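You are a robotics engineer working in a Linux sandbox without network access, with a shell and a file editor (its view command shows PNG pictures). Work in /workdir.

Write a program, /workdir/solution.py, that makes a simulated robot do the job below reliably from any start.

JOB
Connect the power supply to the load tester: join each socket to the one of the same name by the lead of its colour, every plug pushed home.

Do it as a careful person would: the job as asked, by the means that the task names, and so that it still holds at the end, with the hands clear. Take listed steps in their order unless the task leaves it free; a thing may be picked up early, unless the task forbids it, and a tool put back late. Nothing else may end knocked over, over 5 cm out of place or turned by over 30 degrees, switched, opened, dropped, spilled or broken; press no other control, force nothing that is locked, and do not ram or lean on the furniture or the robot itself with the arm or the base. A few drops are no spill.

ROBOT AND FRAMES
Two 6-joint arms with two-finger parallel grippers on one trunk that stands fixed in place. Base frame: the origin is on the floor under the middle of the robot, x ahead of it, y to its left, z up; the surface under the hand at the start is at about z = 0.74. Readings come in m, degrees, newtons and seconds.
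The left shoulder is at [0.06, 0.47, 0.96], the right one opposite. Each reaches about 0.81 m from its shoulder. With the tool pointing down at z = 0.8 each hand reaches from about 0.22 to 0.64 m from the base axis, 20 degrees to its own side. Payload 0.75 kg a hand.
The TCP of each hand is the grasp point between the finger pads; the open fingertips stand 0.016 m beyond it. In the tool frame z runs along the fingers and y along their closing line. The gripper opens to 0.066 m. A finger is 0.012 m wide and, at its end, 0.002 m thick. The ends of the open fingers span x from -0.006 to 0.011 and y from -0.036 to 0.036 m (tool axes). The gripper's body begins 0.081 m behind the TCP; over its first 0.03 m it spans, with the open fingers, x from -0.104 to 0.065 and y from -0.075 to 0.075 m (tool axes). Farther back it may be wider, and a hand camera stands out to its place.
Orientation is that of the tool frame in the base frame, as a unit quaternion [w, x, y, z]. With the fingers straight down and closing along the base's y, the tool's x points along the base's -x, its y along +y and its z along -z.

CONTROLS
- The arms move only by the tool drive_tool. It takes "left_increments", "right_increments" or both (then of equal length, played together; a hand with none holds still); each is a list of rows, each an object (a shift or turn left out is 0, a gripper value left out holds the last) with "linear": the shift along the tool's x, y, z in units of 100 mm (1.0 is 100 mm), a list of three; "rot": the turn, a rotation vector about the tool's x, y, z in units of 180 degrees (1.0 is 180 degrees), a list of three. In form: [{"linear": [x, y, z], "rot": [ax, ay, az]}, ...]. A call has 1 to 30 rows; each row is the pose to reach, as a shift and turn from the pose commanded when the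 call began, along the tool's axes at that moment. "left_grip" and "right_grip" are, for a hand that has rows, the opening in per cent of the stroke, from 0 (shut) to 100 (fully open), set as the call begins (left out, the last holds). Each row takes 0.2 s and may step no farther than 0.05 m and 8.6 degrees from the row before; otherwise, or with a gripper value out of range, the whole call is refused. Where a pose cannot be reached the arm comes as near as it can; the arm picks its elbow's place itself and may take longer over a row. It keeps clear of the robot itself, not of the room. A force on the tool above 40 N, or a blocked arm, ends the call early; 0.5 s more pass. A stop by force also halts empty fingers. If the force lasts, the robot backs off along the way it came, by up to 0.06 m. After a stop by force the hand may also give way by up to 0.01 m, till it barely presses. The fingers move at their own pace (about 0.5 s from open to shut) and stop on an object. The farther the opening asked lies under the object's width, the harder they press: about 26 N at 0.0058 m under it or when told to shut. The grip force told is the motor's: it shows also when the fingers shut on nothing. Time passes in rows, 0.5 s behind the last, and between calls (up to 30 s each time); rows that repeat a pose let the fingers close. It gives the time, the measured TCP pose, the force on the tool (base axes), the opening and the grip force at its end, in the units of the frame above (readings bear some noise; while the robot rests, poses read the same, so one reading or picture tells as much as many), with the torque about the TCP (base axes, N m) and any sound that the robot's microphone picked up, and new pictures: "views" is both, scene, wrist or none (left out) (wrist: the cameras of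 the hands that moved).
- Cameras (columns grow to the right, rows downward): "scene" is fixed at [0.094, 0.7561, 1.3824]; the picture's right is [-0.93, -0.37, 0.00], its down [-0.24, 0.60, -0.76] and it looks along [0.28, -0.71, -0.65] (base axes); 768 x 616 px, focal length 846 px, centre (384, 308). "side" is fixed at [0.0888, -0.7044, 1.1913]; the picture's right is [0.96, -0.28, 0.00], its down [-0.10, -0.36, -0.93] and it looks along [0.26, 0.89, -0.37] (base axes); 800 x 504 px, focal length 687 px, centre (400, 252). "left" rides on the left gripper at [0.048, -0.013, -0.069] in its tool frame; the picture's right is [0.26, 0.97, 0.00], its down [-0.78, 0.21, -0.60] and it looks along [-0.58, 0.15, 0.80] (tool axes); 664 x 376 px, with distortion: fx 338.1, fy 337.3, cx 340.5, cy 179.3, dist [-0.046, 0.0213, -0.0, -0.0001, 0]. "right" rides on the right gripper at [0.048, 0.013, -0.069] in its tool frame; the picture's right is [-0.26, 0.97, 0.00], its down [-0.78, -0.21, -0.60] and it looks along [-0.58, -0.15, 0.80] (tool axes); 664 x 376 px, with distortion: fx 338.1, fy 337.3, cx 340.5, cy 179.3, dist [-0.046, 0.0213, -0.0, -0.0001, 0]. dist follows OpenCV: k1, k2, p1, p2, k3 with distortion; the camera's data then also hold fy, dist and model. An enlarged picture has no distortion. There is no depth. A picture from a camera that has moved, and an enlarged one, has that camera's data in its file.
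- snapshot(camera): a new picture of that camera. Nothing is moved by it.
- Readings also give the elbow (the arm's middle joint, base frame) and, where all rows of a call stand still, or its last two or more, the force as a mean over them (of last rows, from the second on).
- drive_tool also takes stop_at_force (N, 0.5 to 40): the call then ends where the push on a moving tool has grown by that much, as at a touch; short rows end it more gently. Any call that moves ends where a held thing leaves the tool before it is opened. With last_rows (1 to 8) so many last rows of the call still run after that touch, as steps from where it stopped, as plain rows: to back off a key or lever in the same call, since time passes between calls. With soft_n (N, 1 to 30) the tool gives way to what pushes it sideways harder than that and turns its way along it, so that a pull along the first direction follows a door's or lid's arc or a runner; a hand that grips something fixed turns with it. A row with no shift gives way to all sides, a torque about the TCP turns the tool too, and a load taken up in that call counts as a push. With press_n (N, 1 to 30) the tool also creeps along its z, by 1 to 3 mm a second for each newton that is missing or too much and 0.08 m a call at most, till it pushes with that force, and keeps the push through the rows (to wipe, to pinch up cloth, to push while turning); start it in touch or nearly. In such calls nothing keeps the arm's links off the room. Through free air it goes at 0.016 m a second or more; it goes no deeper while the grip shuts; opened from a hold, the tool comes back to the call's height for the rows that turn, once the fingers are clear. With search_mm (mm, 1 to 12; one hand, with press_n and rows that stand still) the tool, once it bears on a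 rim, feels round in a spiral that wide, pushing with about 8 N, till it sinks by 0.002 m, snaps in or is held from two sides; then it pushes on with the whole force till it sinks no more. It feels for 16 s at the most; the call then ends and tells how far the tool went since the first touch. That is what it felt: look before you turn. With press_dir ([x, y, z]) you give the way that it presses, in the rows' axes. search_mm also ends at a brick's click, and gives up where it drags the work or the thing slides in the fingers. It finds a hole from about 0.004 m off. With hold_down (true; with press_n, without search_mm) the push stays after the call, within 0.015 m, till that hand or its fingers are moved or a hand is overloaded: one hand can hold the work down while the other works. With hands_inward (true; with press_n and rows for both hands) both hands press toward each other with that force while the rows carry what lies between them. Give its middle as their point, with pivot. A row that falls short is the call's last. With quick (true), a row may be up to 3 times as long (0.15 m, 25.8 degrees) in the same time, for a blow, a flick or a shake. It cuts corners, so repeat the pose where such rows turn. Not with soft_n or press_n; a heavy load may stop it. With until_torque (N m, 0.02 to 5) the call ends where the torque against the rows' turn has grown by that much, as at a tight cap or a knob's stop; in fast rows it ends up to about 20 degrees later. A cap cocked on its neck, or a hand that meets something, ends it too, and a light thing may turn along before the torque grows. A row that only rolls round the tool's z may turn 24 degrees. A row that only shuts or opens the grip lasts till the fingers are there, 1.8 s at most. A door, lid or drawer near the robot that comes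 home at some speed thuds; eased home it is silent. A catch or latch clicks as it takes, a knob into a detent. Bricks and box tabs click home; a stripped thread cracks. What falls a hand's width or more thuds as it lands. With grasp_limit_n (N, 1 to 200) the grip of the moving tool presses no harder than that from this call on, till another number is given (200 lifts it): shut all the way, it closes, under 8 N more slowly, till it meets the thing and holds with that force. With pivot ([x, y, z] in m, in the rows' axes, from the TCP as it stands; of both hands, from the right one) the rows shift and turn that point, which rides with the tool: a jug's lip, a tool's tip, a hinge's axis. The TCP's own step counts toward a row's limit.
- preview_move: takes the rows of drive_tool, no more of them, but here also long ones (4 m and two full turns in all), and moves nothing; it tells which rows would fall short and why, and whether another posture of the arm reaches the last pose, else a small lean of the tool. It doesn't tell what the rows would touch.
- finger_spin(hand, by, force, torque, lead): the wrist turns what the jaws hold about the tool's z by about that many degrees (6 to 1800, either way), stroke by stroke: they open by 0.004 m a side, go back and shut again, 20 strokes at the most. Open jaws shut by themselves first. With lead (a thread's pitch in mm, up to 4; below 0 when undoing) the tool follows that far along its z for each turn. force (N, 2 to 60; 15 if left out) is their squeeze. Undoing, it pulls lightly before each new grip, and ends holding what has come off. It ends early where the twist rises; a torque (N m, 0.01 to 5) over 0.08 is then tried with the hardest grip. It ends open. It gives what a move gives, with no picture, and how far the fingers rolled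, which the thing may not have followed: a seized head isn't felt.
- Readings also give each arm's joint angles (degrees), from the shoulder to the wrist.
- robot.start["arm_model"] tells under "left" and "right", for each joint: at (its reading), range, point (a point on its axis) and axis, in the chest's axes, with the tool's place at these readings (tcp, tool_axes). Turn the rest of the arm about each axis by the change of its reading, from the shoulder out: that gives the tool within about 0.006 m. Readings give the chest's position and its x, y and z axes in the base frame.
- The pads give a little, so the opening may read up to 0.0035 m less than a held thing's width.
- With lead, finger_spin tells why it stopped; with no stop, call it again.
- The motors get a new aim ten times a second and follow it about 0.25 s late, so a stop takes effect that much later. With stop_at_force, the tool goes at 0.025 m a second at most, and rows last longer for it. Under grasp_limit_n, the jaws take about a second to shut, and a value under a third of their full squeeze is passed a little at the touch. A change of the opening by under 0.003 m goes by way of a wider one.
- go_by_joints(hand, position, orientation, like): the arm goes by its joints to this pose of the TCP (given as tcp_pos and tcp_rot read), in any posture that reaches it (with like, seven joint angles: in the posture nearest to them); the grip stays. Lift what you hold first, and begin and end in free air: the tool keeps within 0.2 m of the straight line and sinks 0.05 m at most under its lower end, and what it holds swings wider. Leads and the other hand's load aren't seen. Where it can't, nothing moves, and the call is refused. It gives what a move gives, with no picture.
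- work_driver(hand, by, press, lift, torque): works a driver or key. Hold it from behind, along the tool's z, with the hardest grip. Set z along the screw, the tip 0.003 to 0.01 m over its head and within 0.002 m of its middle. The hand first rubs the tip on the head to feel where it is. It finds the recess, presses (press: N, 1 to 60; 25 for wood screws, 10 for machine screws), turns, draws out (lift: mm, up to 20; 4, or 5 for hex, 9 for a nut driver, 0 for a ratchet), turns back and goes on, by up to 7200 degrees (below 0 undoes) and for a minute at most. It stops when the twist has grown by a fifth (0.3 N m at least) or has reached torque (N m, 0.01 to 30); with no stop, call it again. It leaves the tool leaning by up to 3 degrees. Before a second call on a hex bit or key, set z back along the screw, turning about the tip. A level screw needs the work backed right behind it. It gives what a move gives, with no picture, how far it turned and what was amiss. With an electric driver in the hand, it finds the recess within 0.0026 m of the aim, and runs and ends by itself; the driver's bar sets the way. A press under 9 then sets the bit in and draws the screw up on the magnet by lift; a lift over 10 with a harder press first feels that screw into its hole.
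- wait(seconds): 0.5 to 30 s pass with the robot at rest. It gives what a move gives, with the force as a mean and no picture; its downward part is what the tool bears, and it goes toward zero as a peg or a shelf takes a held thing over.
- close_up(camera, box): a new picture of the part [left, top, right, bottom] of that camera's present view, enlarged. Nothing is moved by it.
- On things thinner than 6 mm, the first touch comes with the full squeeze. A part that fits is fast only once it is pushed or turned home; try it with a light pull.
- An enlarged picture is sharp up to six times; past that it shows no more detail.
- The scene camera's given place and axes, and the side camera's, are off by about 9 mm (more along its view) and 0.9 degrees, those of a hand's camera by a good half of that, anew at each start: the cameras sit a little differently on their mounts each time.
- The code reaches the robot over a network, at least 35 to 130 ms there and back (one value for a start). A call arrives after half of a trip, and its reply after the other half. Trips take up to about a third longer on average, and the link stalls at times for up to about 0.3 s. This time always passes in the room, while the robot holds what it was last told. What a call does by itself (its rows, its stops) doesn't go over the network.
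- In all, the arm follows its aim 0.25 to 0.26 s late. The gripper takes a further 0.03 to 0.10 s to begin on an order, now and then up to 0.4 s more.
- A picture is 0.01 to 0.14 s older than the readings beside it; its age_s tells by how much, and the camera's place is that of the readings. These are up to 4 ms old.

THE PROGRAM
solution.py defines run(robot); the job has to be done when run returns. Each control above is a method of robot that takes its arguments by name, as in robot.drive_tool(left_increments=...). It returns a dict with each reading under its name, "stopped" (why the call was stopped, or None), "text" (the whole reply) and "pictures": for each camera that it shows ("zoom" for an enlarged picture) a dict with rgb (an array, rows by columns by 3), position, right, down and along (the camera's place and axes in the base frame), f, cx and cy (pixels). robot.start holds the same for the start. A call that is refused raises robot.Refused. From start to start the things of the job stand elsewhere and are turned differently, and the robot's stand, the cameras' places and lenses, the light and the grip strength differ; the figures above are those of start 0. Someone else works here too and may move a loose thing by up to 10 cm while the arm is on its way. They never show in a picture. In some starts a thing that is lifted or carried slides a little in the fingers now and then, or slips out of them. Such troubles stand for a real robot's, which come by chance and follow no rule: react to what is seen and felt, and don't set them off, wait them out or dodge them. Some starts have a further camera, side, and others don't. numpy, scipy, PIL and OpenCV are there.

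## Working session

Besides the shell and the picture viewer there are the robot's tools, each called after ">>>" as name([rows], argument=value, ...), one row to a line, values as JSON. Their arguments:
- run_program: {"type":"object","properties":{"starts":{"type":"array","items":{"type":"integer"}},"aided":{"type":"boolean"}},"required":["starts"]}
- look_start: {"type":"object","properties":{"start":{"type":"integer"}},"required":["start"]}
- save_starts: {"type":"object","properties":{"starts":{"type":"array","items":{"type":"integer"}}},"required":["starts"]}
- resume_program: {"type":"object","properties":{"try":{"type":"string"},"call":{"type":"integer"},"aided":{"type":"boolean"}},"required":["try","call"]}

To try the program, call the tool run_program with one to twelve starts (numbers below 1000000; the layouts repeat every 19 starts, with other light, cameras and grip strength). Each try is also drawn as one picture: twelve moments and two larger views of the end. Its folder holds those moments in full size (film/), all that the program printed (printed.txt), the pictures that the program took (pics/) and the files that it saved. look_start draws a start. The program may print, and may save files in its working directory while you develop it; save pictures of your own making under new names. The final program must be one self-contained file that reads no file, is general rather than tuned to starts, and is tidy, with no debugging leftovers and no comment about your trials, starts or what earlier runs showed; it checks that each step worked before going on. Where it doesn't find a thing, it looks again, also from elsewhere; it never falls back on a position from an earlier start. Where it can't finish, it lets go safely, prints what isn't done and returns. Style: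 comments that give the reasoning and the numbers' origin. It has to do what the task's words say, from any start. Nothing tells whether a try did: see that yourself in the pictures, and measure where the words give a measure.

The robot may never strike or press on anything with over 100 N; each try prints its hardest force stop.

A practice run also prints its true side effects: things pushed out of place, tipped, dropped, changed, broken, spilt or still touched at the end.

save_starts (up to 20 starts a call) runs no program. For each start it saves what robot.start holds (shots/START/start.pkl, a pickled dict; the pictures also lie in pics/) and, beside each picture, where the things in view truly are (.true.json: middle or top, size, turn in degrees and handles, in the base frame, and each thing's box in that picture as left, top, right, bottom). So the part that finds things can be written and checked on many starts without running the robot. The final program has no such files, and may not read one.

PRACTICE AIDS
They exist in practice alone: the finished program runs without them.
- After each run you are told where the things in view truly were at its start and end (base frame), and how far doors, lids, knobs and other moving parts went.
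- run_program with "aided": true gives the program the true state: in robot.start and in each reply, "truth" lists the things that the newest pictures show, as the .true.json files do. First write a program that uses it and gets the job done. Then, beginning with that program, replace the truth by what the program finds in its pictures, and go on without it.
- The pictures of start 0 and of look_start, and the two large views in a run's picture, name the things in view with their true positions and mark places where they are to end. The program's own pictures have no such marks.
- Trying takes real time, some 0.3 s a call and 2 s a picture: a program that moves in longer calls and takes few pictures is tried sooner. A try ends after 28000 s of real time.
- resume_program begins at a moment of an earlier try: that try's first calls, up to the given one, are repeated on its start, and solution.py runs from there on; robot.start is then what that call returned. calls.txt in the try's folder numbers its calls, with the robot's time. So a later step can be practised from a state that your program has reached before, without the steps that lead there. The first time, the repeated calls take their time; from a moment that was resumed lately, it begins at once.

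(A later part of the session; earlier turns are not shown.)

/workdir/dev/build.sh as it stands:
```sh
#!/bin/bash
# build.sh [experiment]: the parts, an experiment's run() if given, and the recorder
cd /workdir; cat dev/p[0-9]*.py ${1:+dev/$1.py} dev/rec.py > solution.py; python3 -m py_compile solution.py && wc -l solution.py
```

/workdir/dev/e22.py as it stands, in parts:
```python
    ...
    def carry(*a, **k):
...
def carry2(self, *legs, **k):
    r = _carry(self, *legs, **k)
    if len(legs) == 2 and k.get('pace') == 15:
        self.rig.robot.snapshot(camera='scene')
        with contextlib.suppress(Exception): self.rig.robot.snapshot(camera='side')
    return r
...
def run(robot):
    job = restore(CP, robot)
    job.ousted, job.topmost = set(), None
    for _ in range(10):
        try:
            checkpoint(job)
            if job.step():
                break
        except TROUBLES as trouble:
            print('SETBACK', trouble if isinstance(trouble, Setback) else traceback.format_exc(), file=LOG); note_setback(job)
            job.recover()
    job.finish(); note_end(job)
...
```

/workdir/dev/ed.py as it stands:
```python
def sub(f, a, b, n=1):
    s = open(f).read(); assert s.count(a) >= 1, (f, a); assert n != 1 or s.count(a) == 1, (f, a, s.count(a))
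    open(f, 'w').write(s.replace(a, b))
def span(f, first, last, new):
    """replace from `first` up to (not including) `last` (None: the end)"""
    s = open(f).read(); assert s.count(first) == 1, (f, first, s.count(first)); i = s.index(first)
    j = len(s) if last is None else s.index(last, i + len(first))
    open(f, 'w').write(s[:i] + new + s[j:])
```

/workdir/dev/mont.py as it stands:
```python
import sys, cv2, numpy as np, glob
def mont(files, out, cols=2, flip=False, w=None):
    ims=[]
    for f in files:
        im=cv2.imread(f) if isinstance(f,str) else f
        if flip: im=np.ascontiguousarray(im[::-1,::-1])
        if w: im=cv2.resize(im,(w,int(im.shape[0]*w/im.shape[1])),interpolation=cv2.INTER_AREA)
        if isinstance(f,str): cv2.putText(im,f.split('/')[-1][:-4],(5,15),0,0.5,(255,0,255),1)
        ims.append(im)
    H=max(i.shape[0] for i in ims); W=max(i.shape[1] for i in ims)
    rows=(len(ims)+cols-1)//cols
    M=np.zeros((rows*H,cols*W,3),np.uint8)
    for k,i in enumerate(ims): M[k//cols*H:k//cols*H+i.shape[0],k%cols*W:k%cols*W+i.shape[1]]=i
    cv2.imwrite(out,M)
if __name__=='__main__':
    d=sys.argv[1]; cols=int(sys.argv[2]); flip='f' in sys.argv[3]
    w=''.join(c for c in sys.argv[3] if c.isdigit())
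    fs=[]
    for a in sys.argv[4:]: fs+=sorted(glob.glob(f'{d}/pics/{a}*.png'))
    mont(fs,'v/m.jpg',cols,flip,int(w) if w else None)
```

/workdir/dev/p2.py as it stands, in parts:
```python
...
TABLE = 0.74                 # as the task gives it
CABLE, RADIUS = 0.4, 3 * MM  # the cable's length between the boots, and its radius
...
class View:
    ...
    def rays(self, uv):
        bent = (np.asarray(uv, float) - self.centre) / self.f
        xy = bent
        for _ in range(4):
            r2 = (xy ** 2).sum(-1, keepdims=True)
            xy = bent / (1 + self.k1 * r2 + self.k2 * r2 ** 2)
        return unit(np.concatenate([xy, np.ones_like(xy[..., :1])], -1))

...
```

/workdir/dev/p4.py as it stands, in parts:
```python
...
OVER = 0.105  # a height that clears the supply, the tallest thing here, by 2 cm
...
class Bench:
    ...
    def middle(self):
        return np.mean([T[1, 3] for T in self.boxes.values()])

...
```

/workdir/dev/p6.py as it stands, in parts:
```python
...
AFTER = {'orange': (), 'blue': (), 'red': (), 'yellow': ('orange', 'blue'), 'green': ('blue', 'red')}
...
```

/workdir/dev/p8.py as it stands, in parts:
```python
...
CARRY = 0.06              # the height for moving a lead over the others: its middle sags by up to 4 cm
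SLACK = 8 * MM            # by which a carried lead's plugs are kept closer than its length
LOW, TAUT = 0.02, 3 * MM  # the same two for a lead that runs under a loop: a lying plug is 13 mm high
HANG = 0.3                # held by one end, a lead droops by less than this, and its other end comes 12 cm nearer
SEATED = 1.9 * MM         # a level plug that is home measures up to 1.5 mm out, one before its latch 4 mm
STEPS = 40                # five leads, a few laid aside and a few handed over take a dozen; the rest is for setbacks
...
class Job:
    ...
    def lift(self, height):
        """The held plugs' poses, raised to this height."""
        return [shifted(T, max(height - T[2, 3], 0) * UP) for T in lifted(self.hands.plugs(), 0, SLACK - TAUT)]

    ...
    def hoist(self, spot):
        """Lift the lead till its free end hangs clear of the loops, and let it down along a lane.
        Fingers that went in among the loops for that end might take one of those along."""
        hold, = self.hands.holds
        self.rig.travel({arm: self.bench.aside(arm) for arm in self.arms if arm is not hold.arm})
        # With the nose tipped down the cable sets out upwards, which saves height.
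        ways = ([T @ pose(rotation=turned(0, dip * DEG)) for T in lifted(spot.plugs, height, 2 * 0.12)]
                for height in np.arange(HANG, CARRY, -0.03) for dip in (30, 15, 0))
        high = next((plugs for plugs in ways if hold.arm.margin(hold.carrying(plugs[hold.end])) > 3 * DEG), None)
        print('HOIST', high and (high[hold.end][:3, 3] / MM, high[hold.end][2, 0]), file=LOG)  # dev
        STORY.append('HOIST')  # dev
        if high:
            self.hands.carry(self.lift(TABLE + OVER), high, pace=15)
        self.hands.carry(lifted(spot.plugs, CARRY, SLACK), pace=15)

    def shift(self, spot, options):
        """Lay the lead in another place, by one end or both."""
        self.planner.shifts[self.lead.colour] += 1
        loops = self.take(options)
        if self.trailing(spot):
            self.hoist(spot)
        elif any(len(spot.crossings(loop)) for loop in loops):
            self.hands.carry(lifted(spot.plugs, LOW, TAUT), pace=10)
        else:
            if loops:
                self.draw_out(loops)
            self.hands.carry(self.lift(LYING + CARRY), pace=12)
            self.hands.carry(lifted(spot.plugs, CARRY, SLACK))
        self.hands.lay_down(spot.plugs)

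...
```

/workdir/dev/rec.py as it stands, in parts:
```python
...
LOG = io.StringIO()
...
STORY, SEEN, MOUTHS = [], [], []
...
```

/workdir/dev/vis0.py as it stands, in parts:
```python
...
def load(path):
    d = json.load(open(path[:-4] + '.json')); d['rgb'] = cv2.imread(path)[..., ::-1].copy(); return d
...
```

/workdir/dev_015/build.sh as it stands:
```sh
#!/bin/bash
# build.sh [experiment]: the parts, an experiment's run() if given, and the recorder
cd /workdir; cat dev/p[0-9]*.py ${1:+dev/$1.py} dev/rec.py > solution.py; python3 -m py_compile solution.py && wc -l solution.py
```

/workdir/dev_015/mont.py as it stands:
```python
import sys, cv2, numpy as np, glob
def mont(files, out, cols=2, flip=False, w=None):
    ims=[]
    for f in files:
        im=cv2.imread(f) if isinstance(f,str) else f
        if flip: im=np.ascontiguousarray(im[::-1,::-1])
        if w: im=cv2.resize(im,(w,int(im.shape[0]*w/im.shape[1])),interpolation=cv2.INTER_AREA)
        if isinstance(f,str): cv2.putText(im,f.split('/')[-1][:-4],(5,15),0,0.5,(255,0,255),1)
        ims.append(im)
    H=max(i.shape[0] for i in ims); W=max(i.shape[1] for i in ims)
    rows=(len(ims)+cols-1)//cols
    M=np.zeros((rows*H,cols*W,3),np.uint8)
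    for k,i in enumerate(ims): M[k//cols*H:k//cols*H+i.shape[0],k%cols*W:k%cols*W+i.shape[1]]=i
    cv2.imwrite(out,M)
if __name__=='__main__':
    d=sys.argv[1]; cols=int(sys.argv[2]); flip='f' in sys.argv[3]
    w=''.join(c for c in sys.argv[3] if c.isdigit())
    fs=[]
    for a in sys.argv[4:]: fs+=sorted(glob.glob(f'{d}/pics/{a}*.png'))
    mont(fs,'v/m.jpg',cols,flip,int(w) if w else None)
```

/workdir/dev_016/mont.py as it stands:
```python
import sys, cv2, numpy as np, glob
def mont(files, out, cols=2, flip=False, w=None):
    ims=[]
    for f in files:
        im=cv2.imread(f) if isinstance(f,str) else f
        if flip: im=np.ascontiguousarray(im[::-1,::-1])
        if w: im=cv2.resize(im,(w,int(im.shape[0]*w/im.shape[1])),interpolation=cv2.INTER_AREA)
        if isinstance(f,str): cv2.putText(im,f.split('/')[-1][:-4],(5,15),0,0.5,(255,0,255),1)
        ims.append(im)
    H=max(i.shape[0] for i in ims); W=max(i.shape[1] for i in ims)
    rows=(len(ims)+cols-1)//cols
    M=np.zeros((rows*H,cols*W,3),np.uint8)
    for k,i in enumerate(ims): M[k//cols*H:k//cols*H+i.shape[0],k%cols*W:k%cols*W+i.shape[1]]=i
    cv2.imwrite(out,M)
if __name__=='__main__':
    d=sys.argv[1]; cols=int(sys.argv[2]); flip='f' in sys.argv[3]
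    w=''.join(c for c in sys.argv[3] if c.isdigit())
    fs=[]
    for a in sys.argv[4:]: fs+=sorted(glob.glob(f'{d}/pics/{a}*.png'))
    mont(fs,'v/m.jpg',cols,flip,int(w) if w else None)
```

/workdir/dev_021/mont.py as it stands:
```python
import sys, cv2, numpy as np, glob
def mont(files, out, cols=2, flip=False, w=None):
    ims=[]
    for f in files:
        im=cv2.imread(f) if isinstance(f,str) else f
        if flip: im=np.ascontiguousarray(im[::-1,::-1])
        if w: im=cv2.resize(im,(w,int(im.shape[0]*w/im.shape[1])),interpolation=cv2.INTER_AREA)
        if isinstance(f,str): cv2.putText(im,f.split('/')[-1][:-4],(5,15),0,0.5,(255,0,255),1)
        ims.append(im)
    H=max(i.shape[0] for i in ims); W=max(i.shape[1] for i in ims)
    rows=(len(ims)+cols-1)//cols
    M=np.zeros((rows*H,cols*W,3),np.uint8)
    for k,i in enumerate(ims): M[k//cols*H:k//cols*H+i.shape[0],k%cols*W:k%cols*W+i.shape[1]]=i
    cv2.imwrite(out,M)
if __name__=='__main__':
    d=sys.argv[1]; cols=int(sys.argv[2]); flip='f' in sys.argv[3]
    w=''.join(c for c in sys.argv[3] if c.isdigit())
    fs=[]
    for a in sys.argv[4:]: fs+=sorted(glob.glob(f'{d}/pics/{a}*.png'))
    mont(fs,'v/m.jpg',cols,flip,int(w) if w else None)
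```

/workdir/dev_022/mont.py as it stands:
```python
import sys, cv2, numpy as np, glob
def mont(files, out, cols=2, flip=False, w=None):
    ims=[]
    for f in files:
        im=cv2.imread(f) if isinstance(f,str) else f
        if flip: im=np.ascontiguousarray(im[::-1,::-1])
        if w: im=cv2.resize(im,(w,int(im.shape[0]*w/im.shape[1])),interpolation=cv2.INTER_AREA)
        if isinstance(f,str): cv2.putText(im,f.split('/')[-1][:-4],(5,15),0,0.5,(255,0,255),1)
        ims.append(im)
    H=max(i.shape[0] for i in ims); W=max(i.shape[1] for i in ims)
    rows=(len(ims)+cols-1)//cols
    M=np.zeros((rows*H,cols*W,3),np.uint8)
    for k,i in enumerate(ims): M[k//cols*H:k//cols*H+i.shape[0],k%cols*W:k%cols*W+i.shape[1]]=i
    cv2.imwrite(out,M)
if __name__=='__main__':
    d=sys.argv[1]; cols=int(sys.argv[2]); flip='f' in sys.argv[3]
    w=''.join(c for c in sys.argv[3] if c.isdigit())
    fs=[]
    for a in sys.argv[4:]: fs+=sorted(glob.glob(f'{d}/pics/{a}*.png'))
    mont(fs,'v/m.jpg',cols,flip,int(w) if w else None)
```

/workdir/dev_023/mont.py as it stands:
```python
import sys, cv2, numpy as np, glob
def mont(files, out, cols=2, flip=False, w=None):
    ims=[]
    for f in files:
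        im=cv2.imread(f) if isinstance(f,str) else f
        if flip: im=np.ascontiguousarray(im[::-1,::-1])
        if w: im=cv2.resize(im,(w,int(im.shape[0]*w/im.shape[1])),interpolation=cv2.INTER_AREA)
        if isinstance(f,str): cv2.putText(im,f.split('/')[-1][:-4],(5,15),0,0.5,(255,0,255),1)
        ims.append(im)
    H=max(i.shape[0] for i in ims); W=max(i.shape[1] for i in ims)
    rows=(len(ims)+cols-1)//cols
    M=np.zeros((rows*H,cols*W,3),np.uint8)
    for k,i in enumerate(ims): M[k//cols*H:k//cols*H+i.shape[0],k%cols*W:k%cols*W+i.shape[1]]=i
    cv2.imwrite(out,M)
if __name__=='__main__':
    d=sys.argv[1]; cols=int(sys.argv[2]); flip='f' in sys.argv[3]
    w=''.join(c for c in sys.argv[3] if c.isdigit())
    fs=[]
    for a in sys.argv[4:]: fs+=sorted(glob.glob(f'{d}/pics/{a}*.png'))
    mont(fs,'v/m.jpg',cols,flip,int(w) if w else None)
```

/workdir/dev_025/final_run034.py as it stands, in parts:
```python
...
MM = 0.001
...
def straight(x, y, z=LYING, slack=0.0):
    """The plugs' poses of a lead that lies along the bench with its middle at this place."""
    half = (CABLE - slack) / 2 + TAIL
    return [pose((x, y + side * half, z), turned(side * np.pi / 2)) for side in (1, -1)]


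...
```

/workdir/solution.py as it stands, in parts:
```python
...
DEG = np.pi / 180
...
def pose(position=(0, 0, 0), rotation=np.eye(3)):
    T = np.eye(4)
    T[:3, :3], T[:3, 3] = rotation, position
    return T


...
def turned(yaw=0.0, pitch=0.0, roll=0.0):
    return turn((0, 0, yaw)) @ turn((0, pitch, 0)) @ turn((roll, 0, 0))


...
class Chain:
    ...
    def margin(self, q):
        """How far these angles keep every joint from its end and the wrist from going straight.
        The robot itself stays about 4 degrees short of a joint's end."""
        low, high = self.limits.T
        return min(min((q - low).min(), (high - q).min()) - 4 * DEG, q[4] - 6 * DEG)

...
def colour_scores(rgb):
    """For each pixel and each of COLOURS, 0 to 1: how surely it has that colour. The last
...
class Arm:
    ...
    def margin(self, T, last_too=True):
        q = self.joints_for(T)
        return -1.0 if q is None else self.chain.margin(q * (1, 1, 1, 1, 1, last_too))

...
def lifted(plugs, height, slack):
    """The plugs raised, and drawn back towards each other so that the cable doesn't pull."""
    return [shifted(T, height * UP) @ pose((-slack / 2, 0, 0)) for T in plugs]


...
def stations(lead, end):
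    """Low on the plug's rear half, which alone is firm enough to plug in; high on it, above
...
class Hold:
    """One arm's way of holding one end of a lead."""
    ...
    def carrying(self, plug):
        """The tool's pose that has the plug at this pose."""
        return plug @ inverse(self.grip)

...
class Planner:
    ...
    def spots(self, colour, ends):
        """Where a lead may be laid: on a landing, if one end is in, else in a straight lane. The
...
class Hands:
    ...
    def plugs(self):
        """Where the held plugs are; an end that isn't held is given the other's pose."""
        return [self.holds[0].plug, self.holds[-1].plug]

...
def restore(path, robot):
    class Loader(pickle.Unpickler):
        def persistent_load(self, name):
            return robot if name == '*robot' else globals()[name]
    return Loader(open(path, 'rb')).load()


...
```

View /workdir/v/a.jpg

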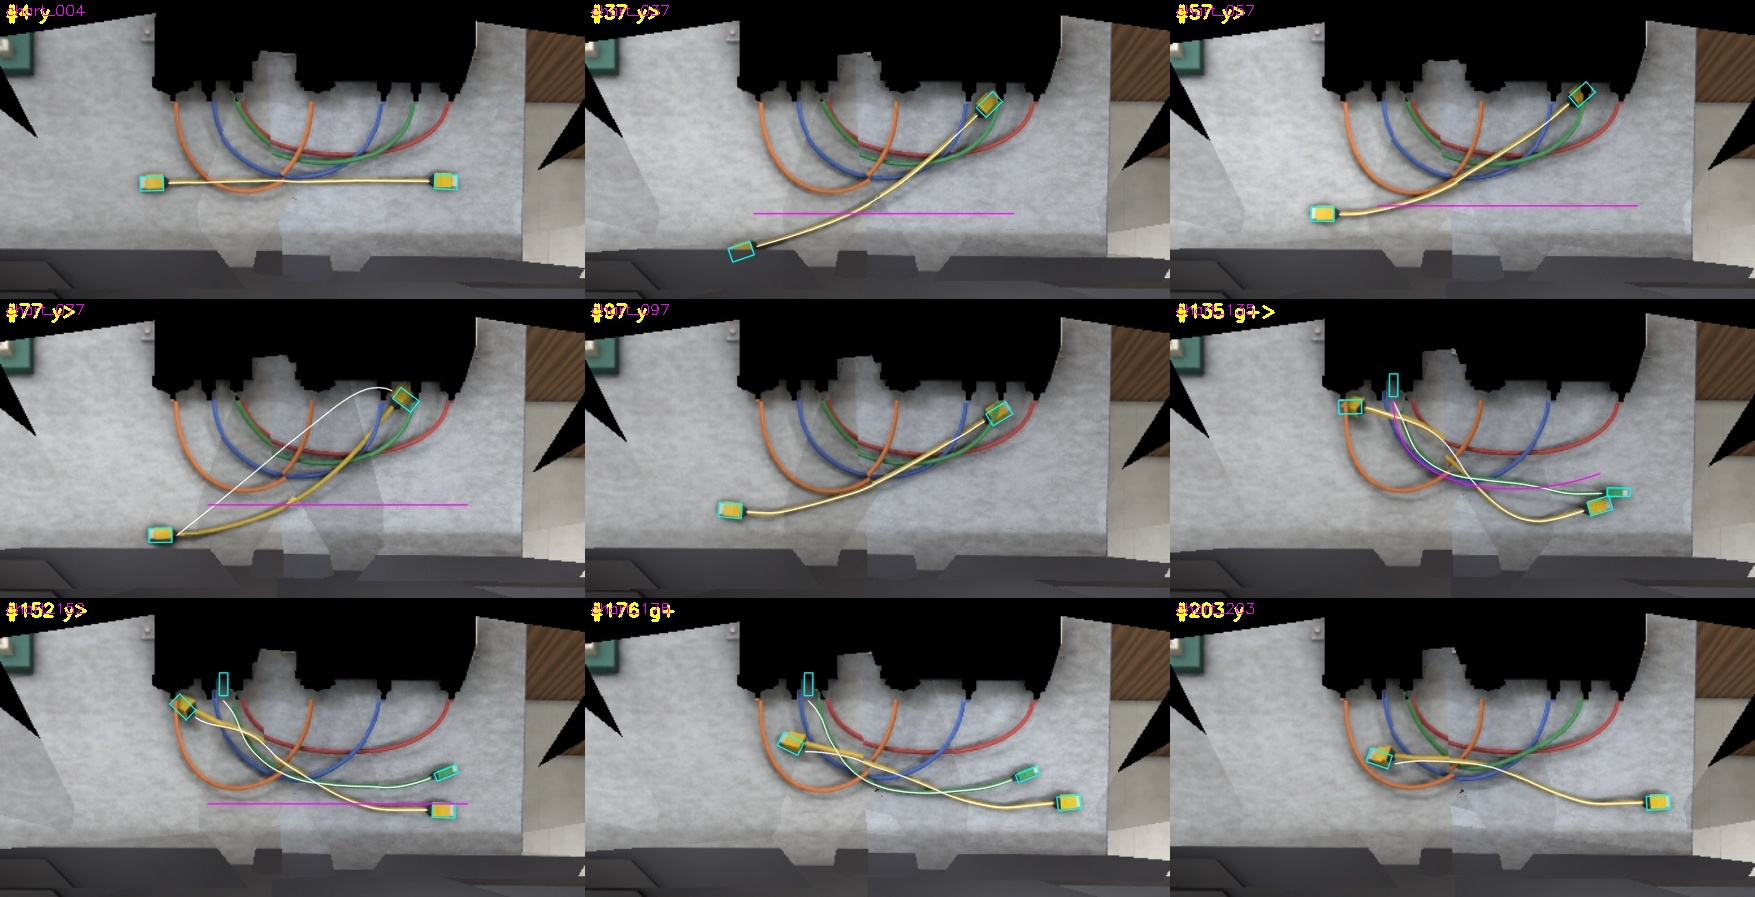

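View /workdir/v/b.jpg

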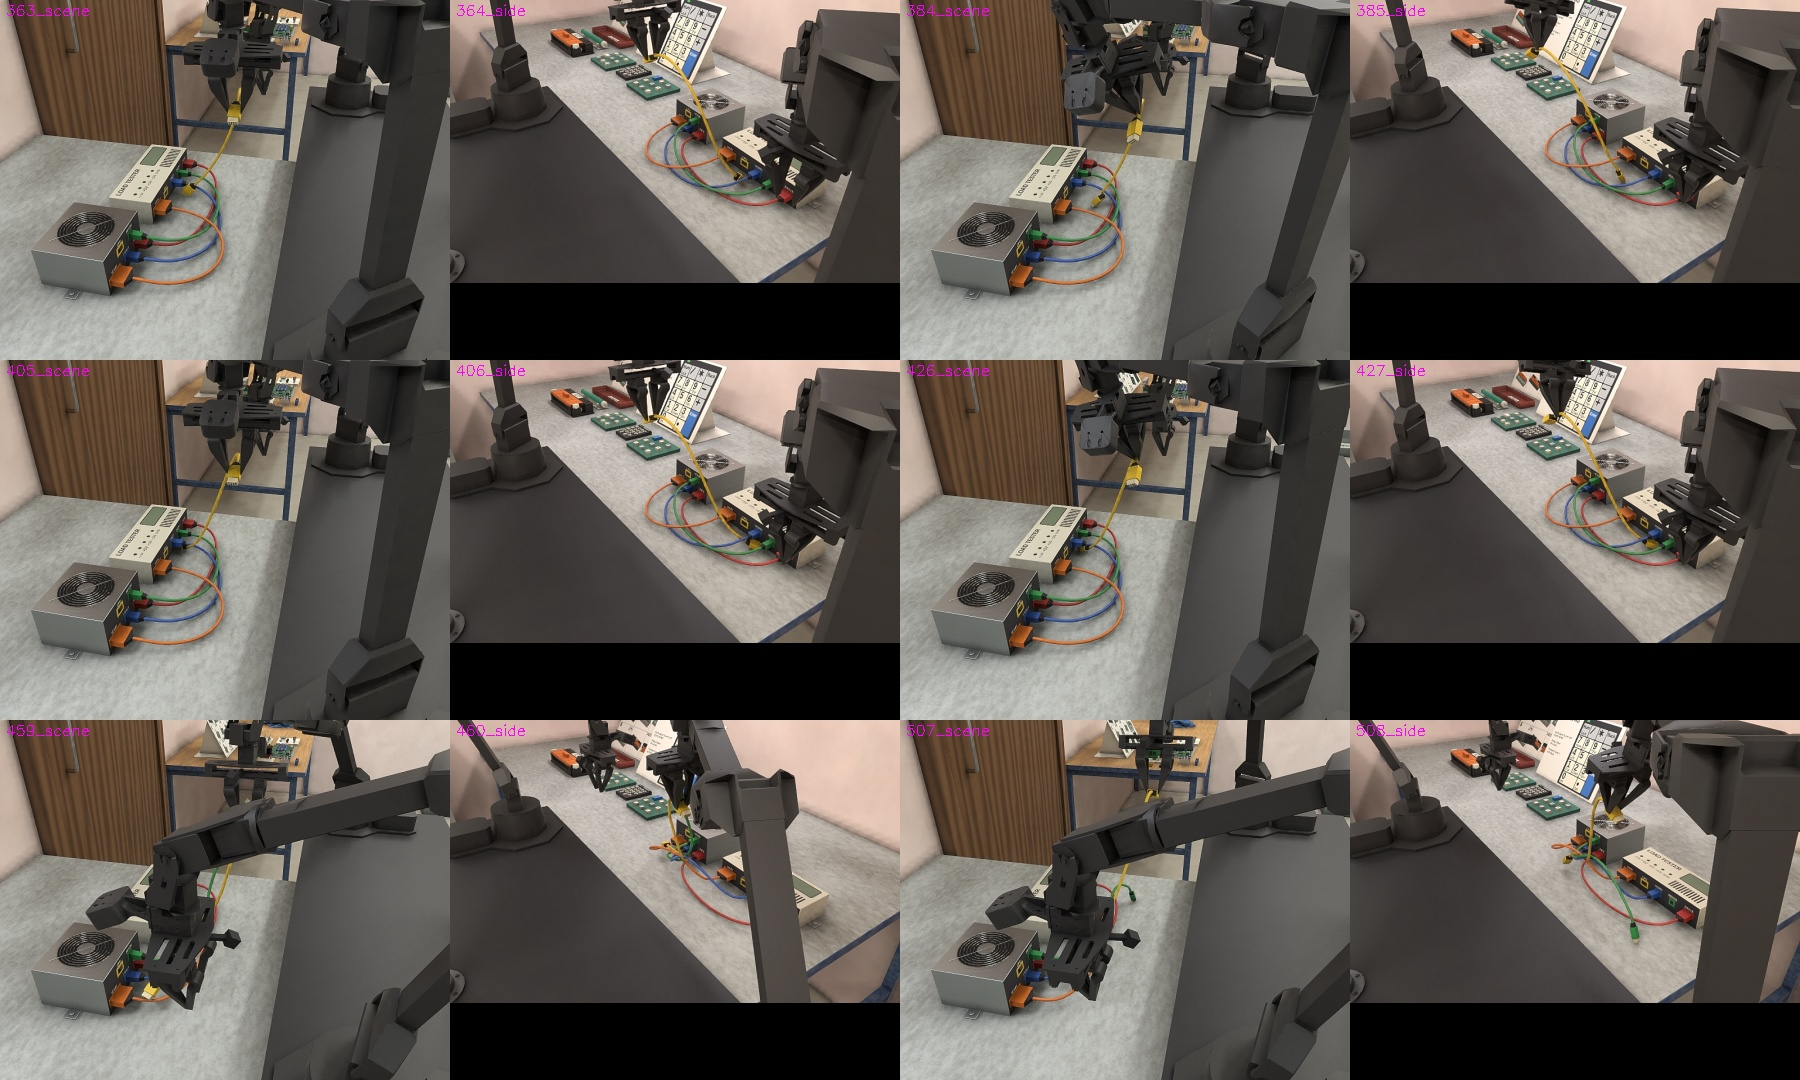

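```bash
cd /workdir; cat > dev/t51.py <<'E'
import sys; sys.path.insert(0,'dev')
G={'__name__':'sol','REPLAY':True}
exec(open('solution.py').read(),G); globals().update({k:v for k,v in G.items() if not k.startswith('__')})
import glob, json, cv2
for run in ('033_start1007/cp_295','033_start1015/cp_289'):
  job=restore(f'runs/{run}.pkl',None)
  P=job.planner
  spot=P.spots('yellow',(0,1))[1]; print(job.bench.wall, spot.plugs[0][:3,3],spot.plugs[1][:3,3])
  for end,arm in enumerate(job.arms):
    h=Hold(arm,stations(spot,end)[0],(24,0,0))
    for inward in (0.2,0.3):
      print(arm.hand,inward,[(dip,max([round(H,2) for H in np.arange(0.2,0.6,0.02).tolist() if arm.margin(h.carrying(lifted(spot.plugs,H,2*inward)[end]@pose(rotation=turned(0,dip*DEG))))>3*DEG],default=0)) for dip in (-30,-15,0,15,30,45,60)])
# the hanging cable's shape from the side camera, in the plane x = 0.3
d='runs/041_start1007/pics/'
for n in ('385_side','364_side'):
  c=json.load(open(d+n+'.json')); im=cv2.imread(d+n+'.png')[...,::-1]
  m=colour_scores(im)[...,3]>0.8; k,lab,st,_=cv2.connectedComponentsWithStats(np.uint8(cv2.dilate(np.uint8(m),np.ones((3,3)))))
  v,u=np.nonzero((lab==1+st[1:,4].argmax())&m)
  r=np.c_[(u-c['cx'])/c['f'],(v-c['cy'])/c['f'],np.ones(len(u))]@np.array([c['right'],c['down'],c['along']])
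  print(n,c['position'],len(u),u.min(),u.max(),v.min(),v.max())
E
python3 dev/t51.py
```

```text
0.4740148166237776 [0.3 0.3 0.7] [ 0.3 -0.2  0.7]
left 0.2 [(-30, 0), (-15, 0), (0, 0.26), (15, 0.34), (30, 0.42), (45, 0.48), (60, 0.54)]
left 0.3 [(-30, 0), (-15, 0), (0, 0), (15, 0.24), (30, 0.34), (45, 0.42), (60, 0.48)]
right 0.2 [(-30, 0), (-15, 0), (0, 0), (15, 0), (30, 0.28), (45, 0.36), (60, 0.44)]
right 0.3 [(-30, 0), (-15, 0), (0, 0), (15, 0), (30, 0), (45, 0.2), (60, 0.32)]
0.5286923197261849 [0.3 0.2 0.7] [ 0.3 -0.2  0.7]
left 0.2 [(-30, 0), (-15, 0), (0, 0.2), (15, 0.3), (30, 0.38), (45, 0.46), (60, 0.52)]
left 0.3 [(-30, 0), (-15, 0), (0, 0), (15, 0), (30, 0.26), (45, 0.36), (60, 0.44)]
right 0.2 [(-30, 0), (-15, 0), (0, 0), (15, 0.26), (30, 0.34), (45, 0.42), (60, 0.48)]
right 0.3 [(-30, 0), (-15, 0), (0, 0), (15, 0), (30, 0), (45, 0.3), (60, 0.4)]
385_side [-0.1311, -0.5411, 1.3331] 2056 311 489 82 324
364_side [-0.1311, -0.5411, 1.3331] 1962 343 522 94 320
```

```bash
cd /workdir; cat > /tmp/e.py <<'E'
import sys; sys.path.insert(0,'dev')
from ed import sub, span
span('dev/p8.py', '''        # With the nose tipped down the cable sets out upwards''', '''    def shift(self, spot, options):''', '''        # With the nose tipped down the cable sets out upwards, and the wrist lets the hand go higher.
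        # The hand stands over the lane's middle.
        ways = ([T @ pose(rotation=turned(0, dip * DEG)) for T in lifted(spot.plugs, height, CABLE)]
                for height in np.arange(HANG, CARRY, -0.02) for dip in (45, 60))
        high = next((plugs for plugs in ways if hold.arm.margin(hold.carrying(plugs[hold.end])) > 3 * DEG), None)
        print('HOIST', high and (high[hold.end][:3, 3] / MM, high[hold.end][2, 0]), file=LOG)  # dev
        STORY.append('HOIST')  # dev
        if high:
            self.hands.carry(self.lift(TABLE + OVER), high, pace=15)
        # Going 6 cm too far draws the lead straight.
        self.hands.carry(lifted(spot.plugs, OVER, -2 * 0.06), lifted(spot.plugs, CARRY, SLACK), pace=16)

''')
span('dev/p8.py', 'HANG = 0.3 ', 'SEATED = 1.9', '''HANG = CABLE + 0.02       # the height from which a lead that is held by one end hangs clear of the loops
''')
sub('dev/e22.py', 'range(10)', 'range(4)')
sub('dev/e22.py', "        self.rig.robot.snapshot(camera='scene')\n", "")
sub('dev/e22.py', "    job.ousted, job.topmost = set(), None\n", "    job.ousted, job.topmost = set(), None\n    AFTER['yellow'] = ()\n")
E
python3 /tmp/e.py; bash dev/build.sh e22
```

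```text
2556 solution.py
```

>>> resume_program(try="033_start1007", call=295, aided=true)

```text
start 1007: the program ran to its end; ended at 1017 s after 108 calls; force stops 0; side effects: none; picture: runs/042_start1007/film.png
truly, at the start (base frame, m): orange test lead middle [0.228, 0.101, 0.744]; orange block plug middle [0.236, 0.322, 0.746], turned -2.0 degrees; orange block plug middle [0.22, -0.12, 0.746], turned 178.0 degrees; blue test lead middle [0.322, 0.131, 0.744]; blue block plug middle [0.37, 0.347, 0.746], turned -13.0 degrees; blue block plug middle [0.274, -0.084, 0.746], turned 167.0 degrees; red test lead middle [0.341, 0.033, 0.746]; red block plug middle [0.312, 0.251, 0.747], turned 11.0 degrees; red block plug middle [0.354, -0.188, 0.746], turned -178.0 degrees; yellow test lead middle [0.451, 0.016, 0.744]; yellow block plug middle [0.457, 0.237, 0.746], turned -1.0 degrees; yellow block plug middle [0.432, -0.204, 0.746], turned 172.0 degrees; green test lead middle [0.44, 0.098, 0.746]; green block plug middle [0.43, 0.319, 0.746], turned 0.0 degrees; green block plug middle [0.458, -0.122, 0.747], turned -175.0 degrees
truly, at the end (base frame, m): orange test lead middle [0.297, 0.193, 0.75]; orange block plug middle [0.457, 0.291, 0.766], turned -90.0 degrees; orange block plug middle [0.3, 0.02, 0.746], turned -142.0 degrees; blue test lead middle [0.36, 0.106, 0.755]; blue block plug middle [0.457, 0.239, 0.766], turned -89.0 degrees; blue block plug middle [0.456, -0.03, 0.768], turned -93.0 degrees; red test lead middle [0.378, 0.033, 0.757]; red block plug middle [0.457, 0.193, 0.766], turned -90.0 degrees; red block plug middle [0.457, -0.127, 0.768], turned -91.0 degrees; yellow test lead middle [0.28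, 0.041, 0.757]; yellow block plug middle [0.277, 0.255, 0.755], turned -2.0 degrees; yellow block plug middle [0.298, -0.179, 0.747], turned -173.0 degrees; green test lead middle [0.368, 0.07, 0.771]; green block plug middle [0.457, 0.215, 0.802], turned -89.0 degrees; green block plug middle [0.457, -0.077, 0.768], turned -91.0 degrees; one key cap middle [0.5, 0.538, 0.754], turned -90.0 degrees
Not seen to be home: yellow at the supply, yellow at the tester
y@4 DROP1.2 !17 HOIST y>@33 y@51 DROP0.3 !64 HOIST y@79 DROP1.3 !91 HOIST t 1016.5
```

```bash
cd /workdir; awk '/^#/{k=$1} /^GAPS|heard|^DROP|^SETBACK|^TAKE|^HOIST/{print k, $0}' runs/042_start1007/log.txt | sed 's/  */ /g' | cut -c1-150;  python3 -c "
import sys; sys.path.insert(0,'dev')
from mont import mont
import glob
mont(sorted(glob.glob('runs/042_start1007/chart_*.jpg'))[1:]+sorted(glob.glob('runs/042_start1007/pics/*_s*.png'))[:12]+sorted(glob.glob('runs/042_start1007/film/*.png'))[-3:],'v/a.jpg',3,w=585)"
```

```text
#4 TAKE left 0.00 plug [2. 0. 2.] (24, 0, 0) right 0.14 plug [2. 0. 2.] (30, 0, 0)
#15 DROP 1 2
#17 SETBACK the right hand has no proper hold on the yellow lead
#21 HOIST (array([ 283. , 59. , 1166.5]), np.float64(-0.7071067811865475))
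#33 TAKE left 0.00 plug [2. 0. 2.] (24, 0, 0) right 0.36 cable [36. 0. 6.5] (6, -18, 0)
#51 TAKE left 0.00 plug [2. 0. 2.] (24, 0, 0) right 0.21 plug [2. 0. 2.] (35, -6, 0)
#62 DROP 0 3
#64 SETBACK the left hand has no proper hold on the yellow lead
#68 HOIST (array([ 283. , 112. , 1026.5]), np.float64(-0.8660254037844386))
#79 TAKE left 0.10 plug [2. 0. 2.] (24, 0, 0) right 0.28 plug [2. 0. 2.] (30, -6, 0)
#89 DROP 1 3
#91 SETBACK the right hand has no proper hold on the yellow lead
#96 HOIST (array([ 283. , 59. , 1166.5]), np.float64(-0.7071067811865475))
#97 #97 t=993.0 drive heard: pop
```

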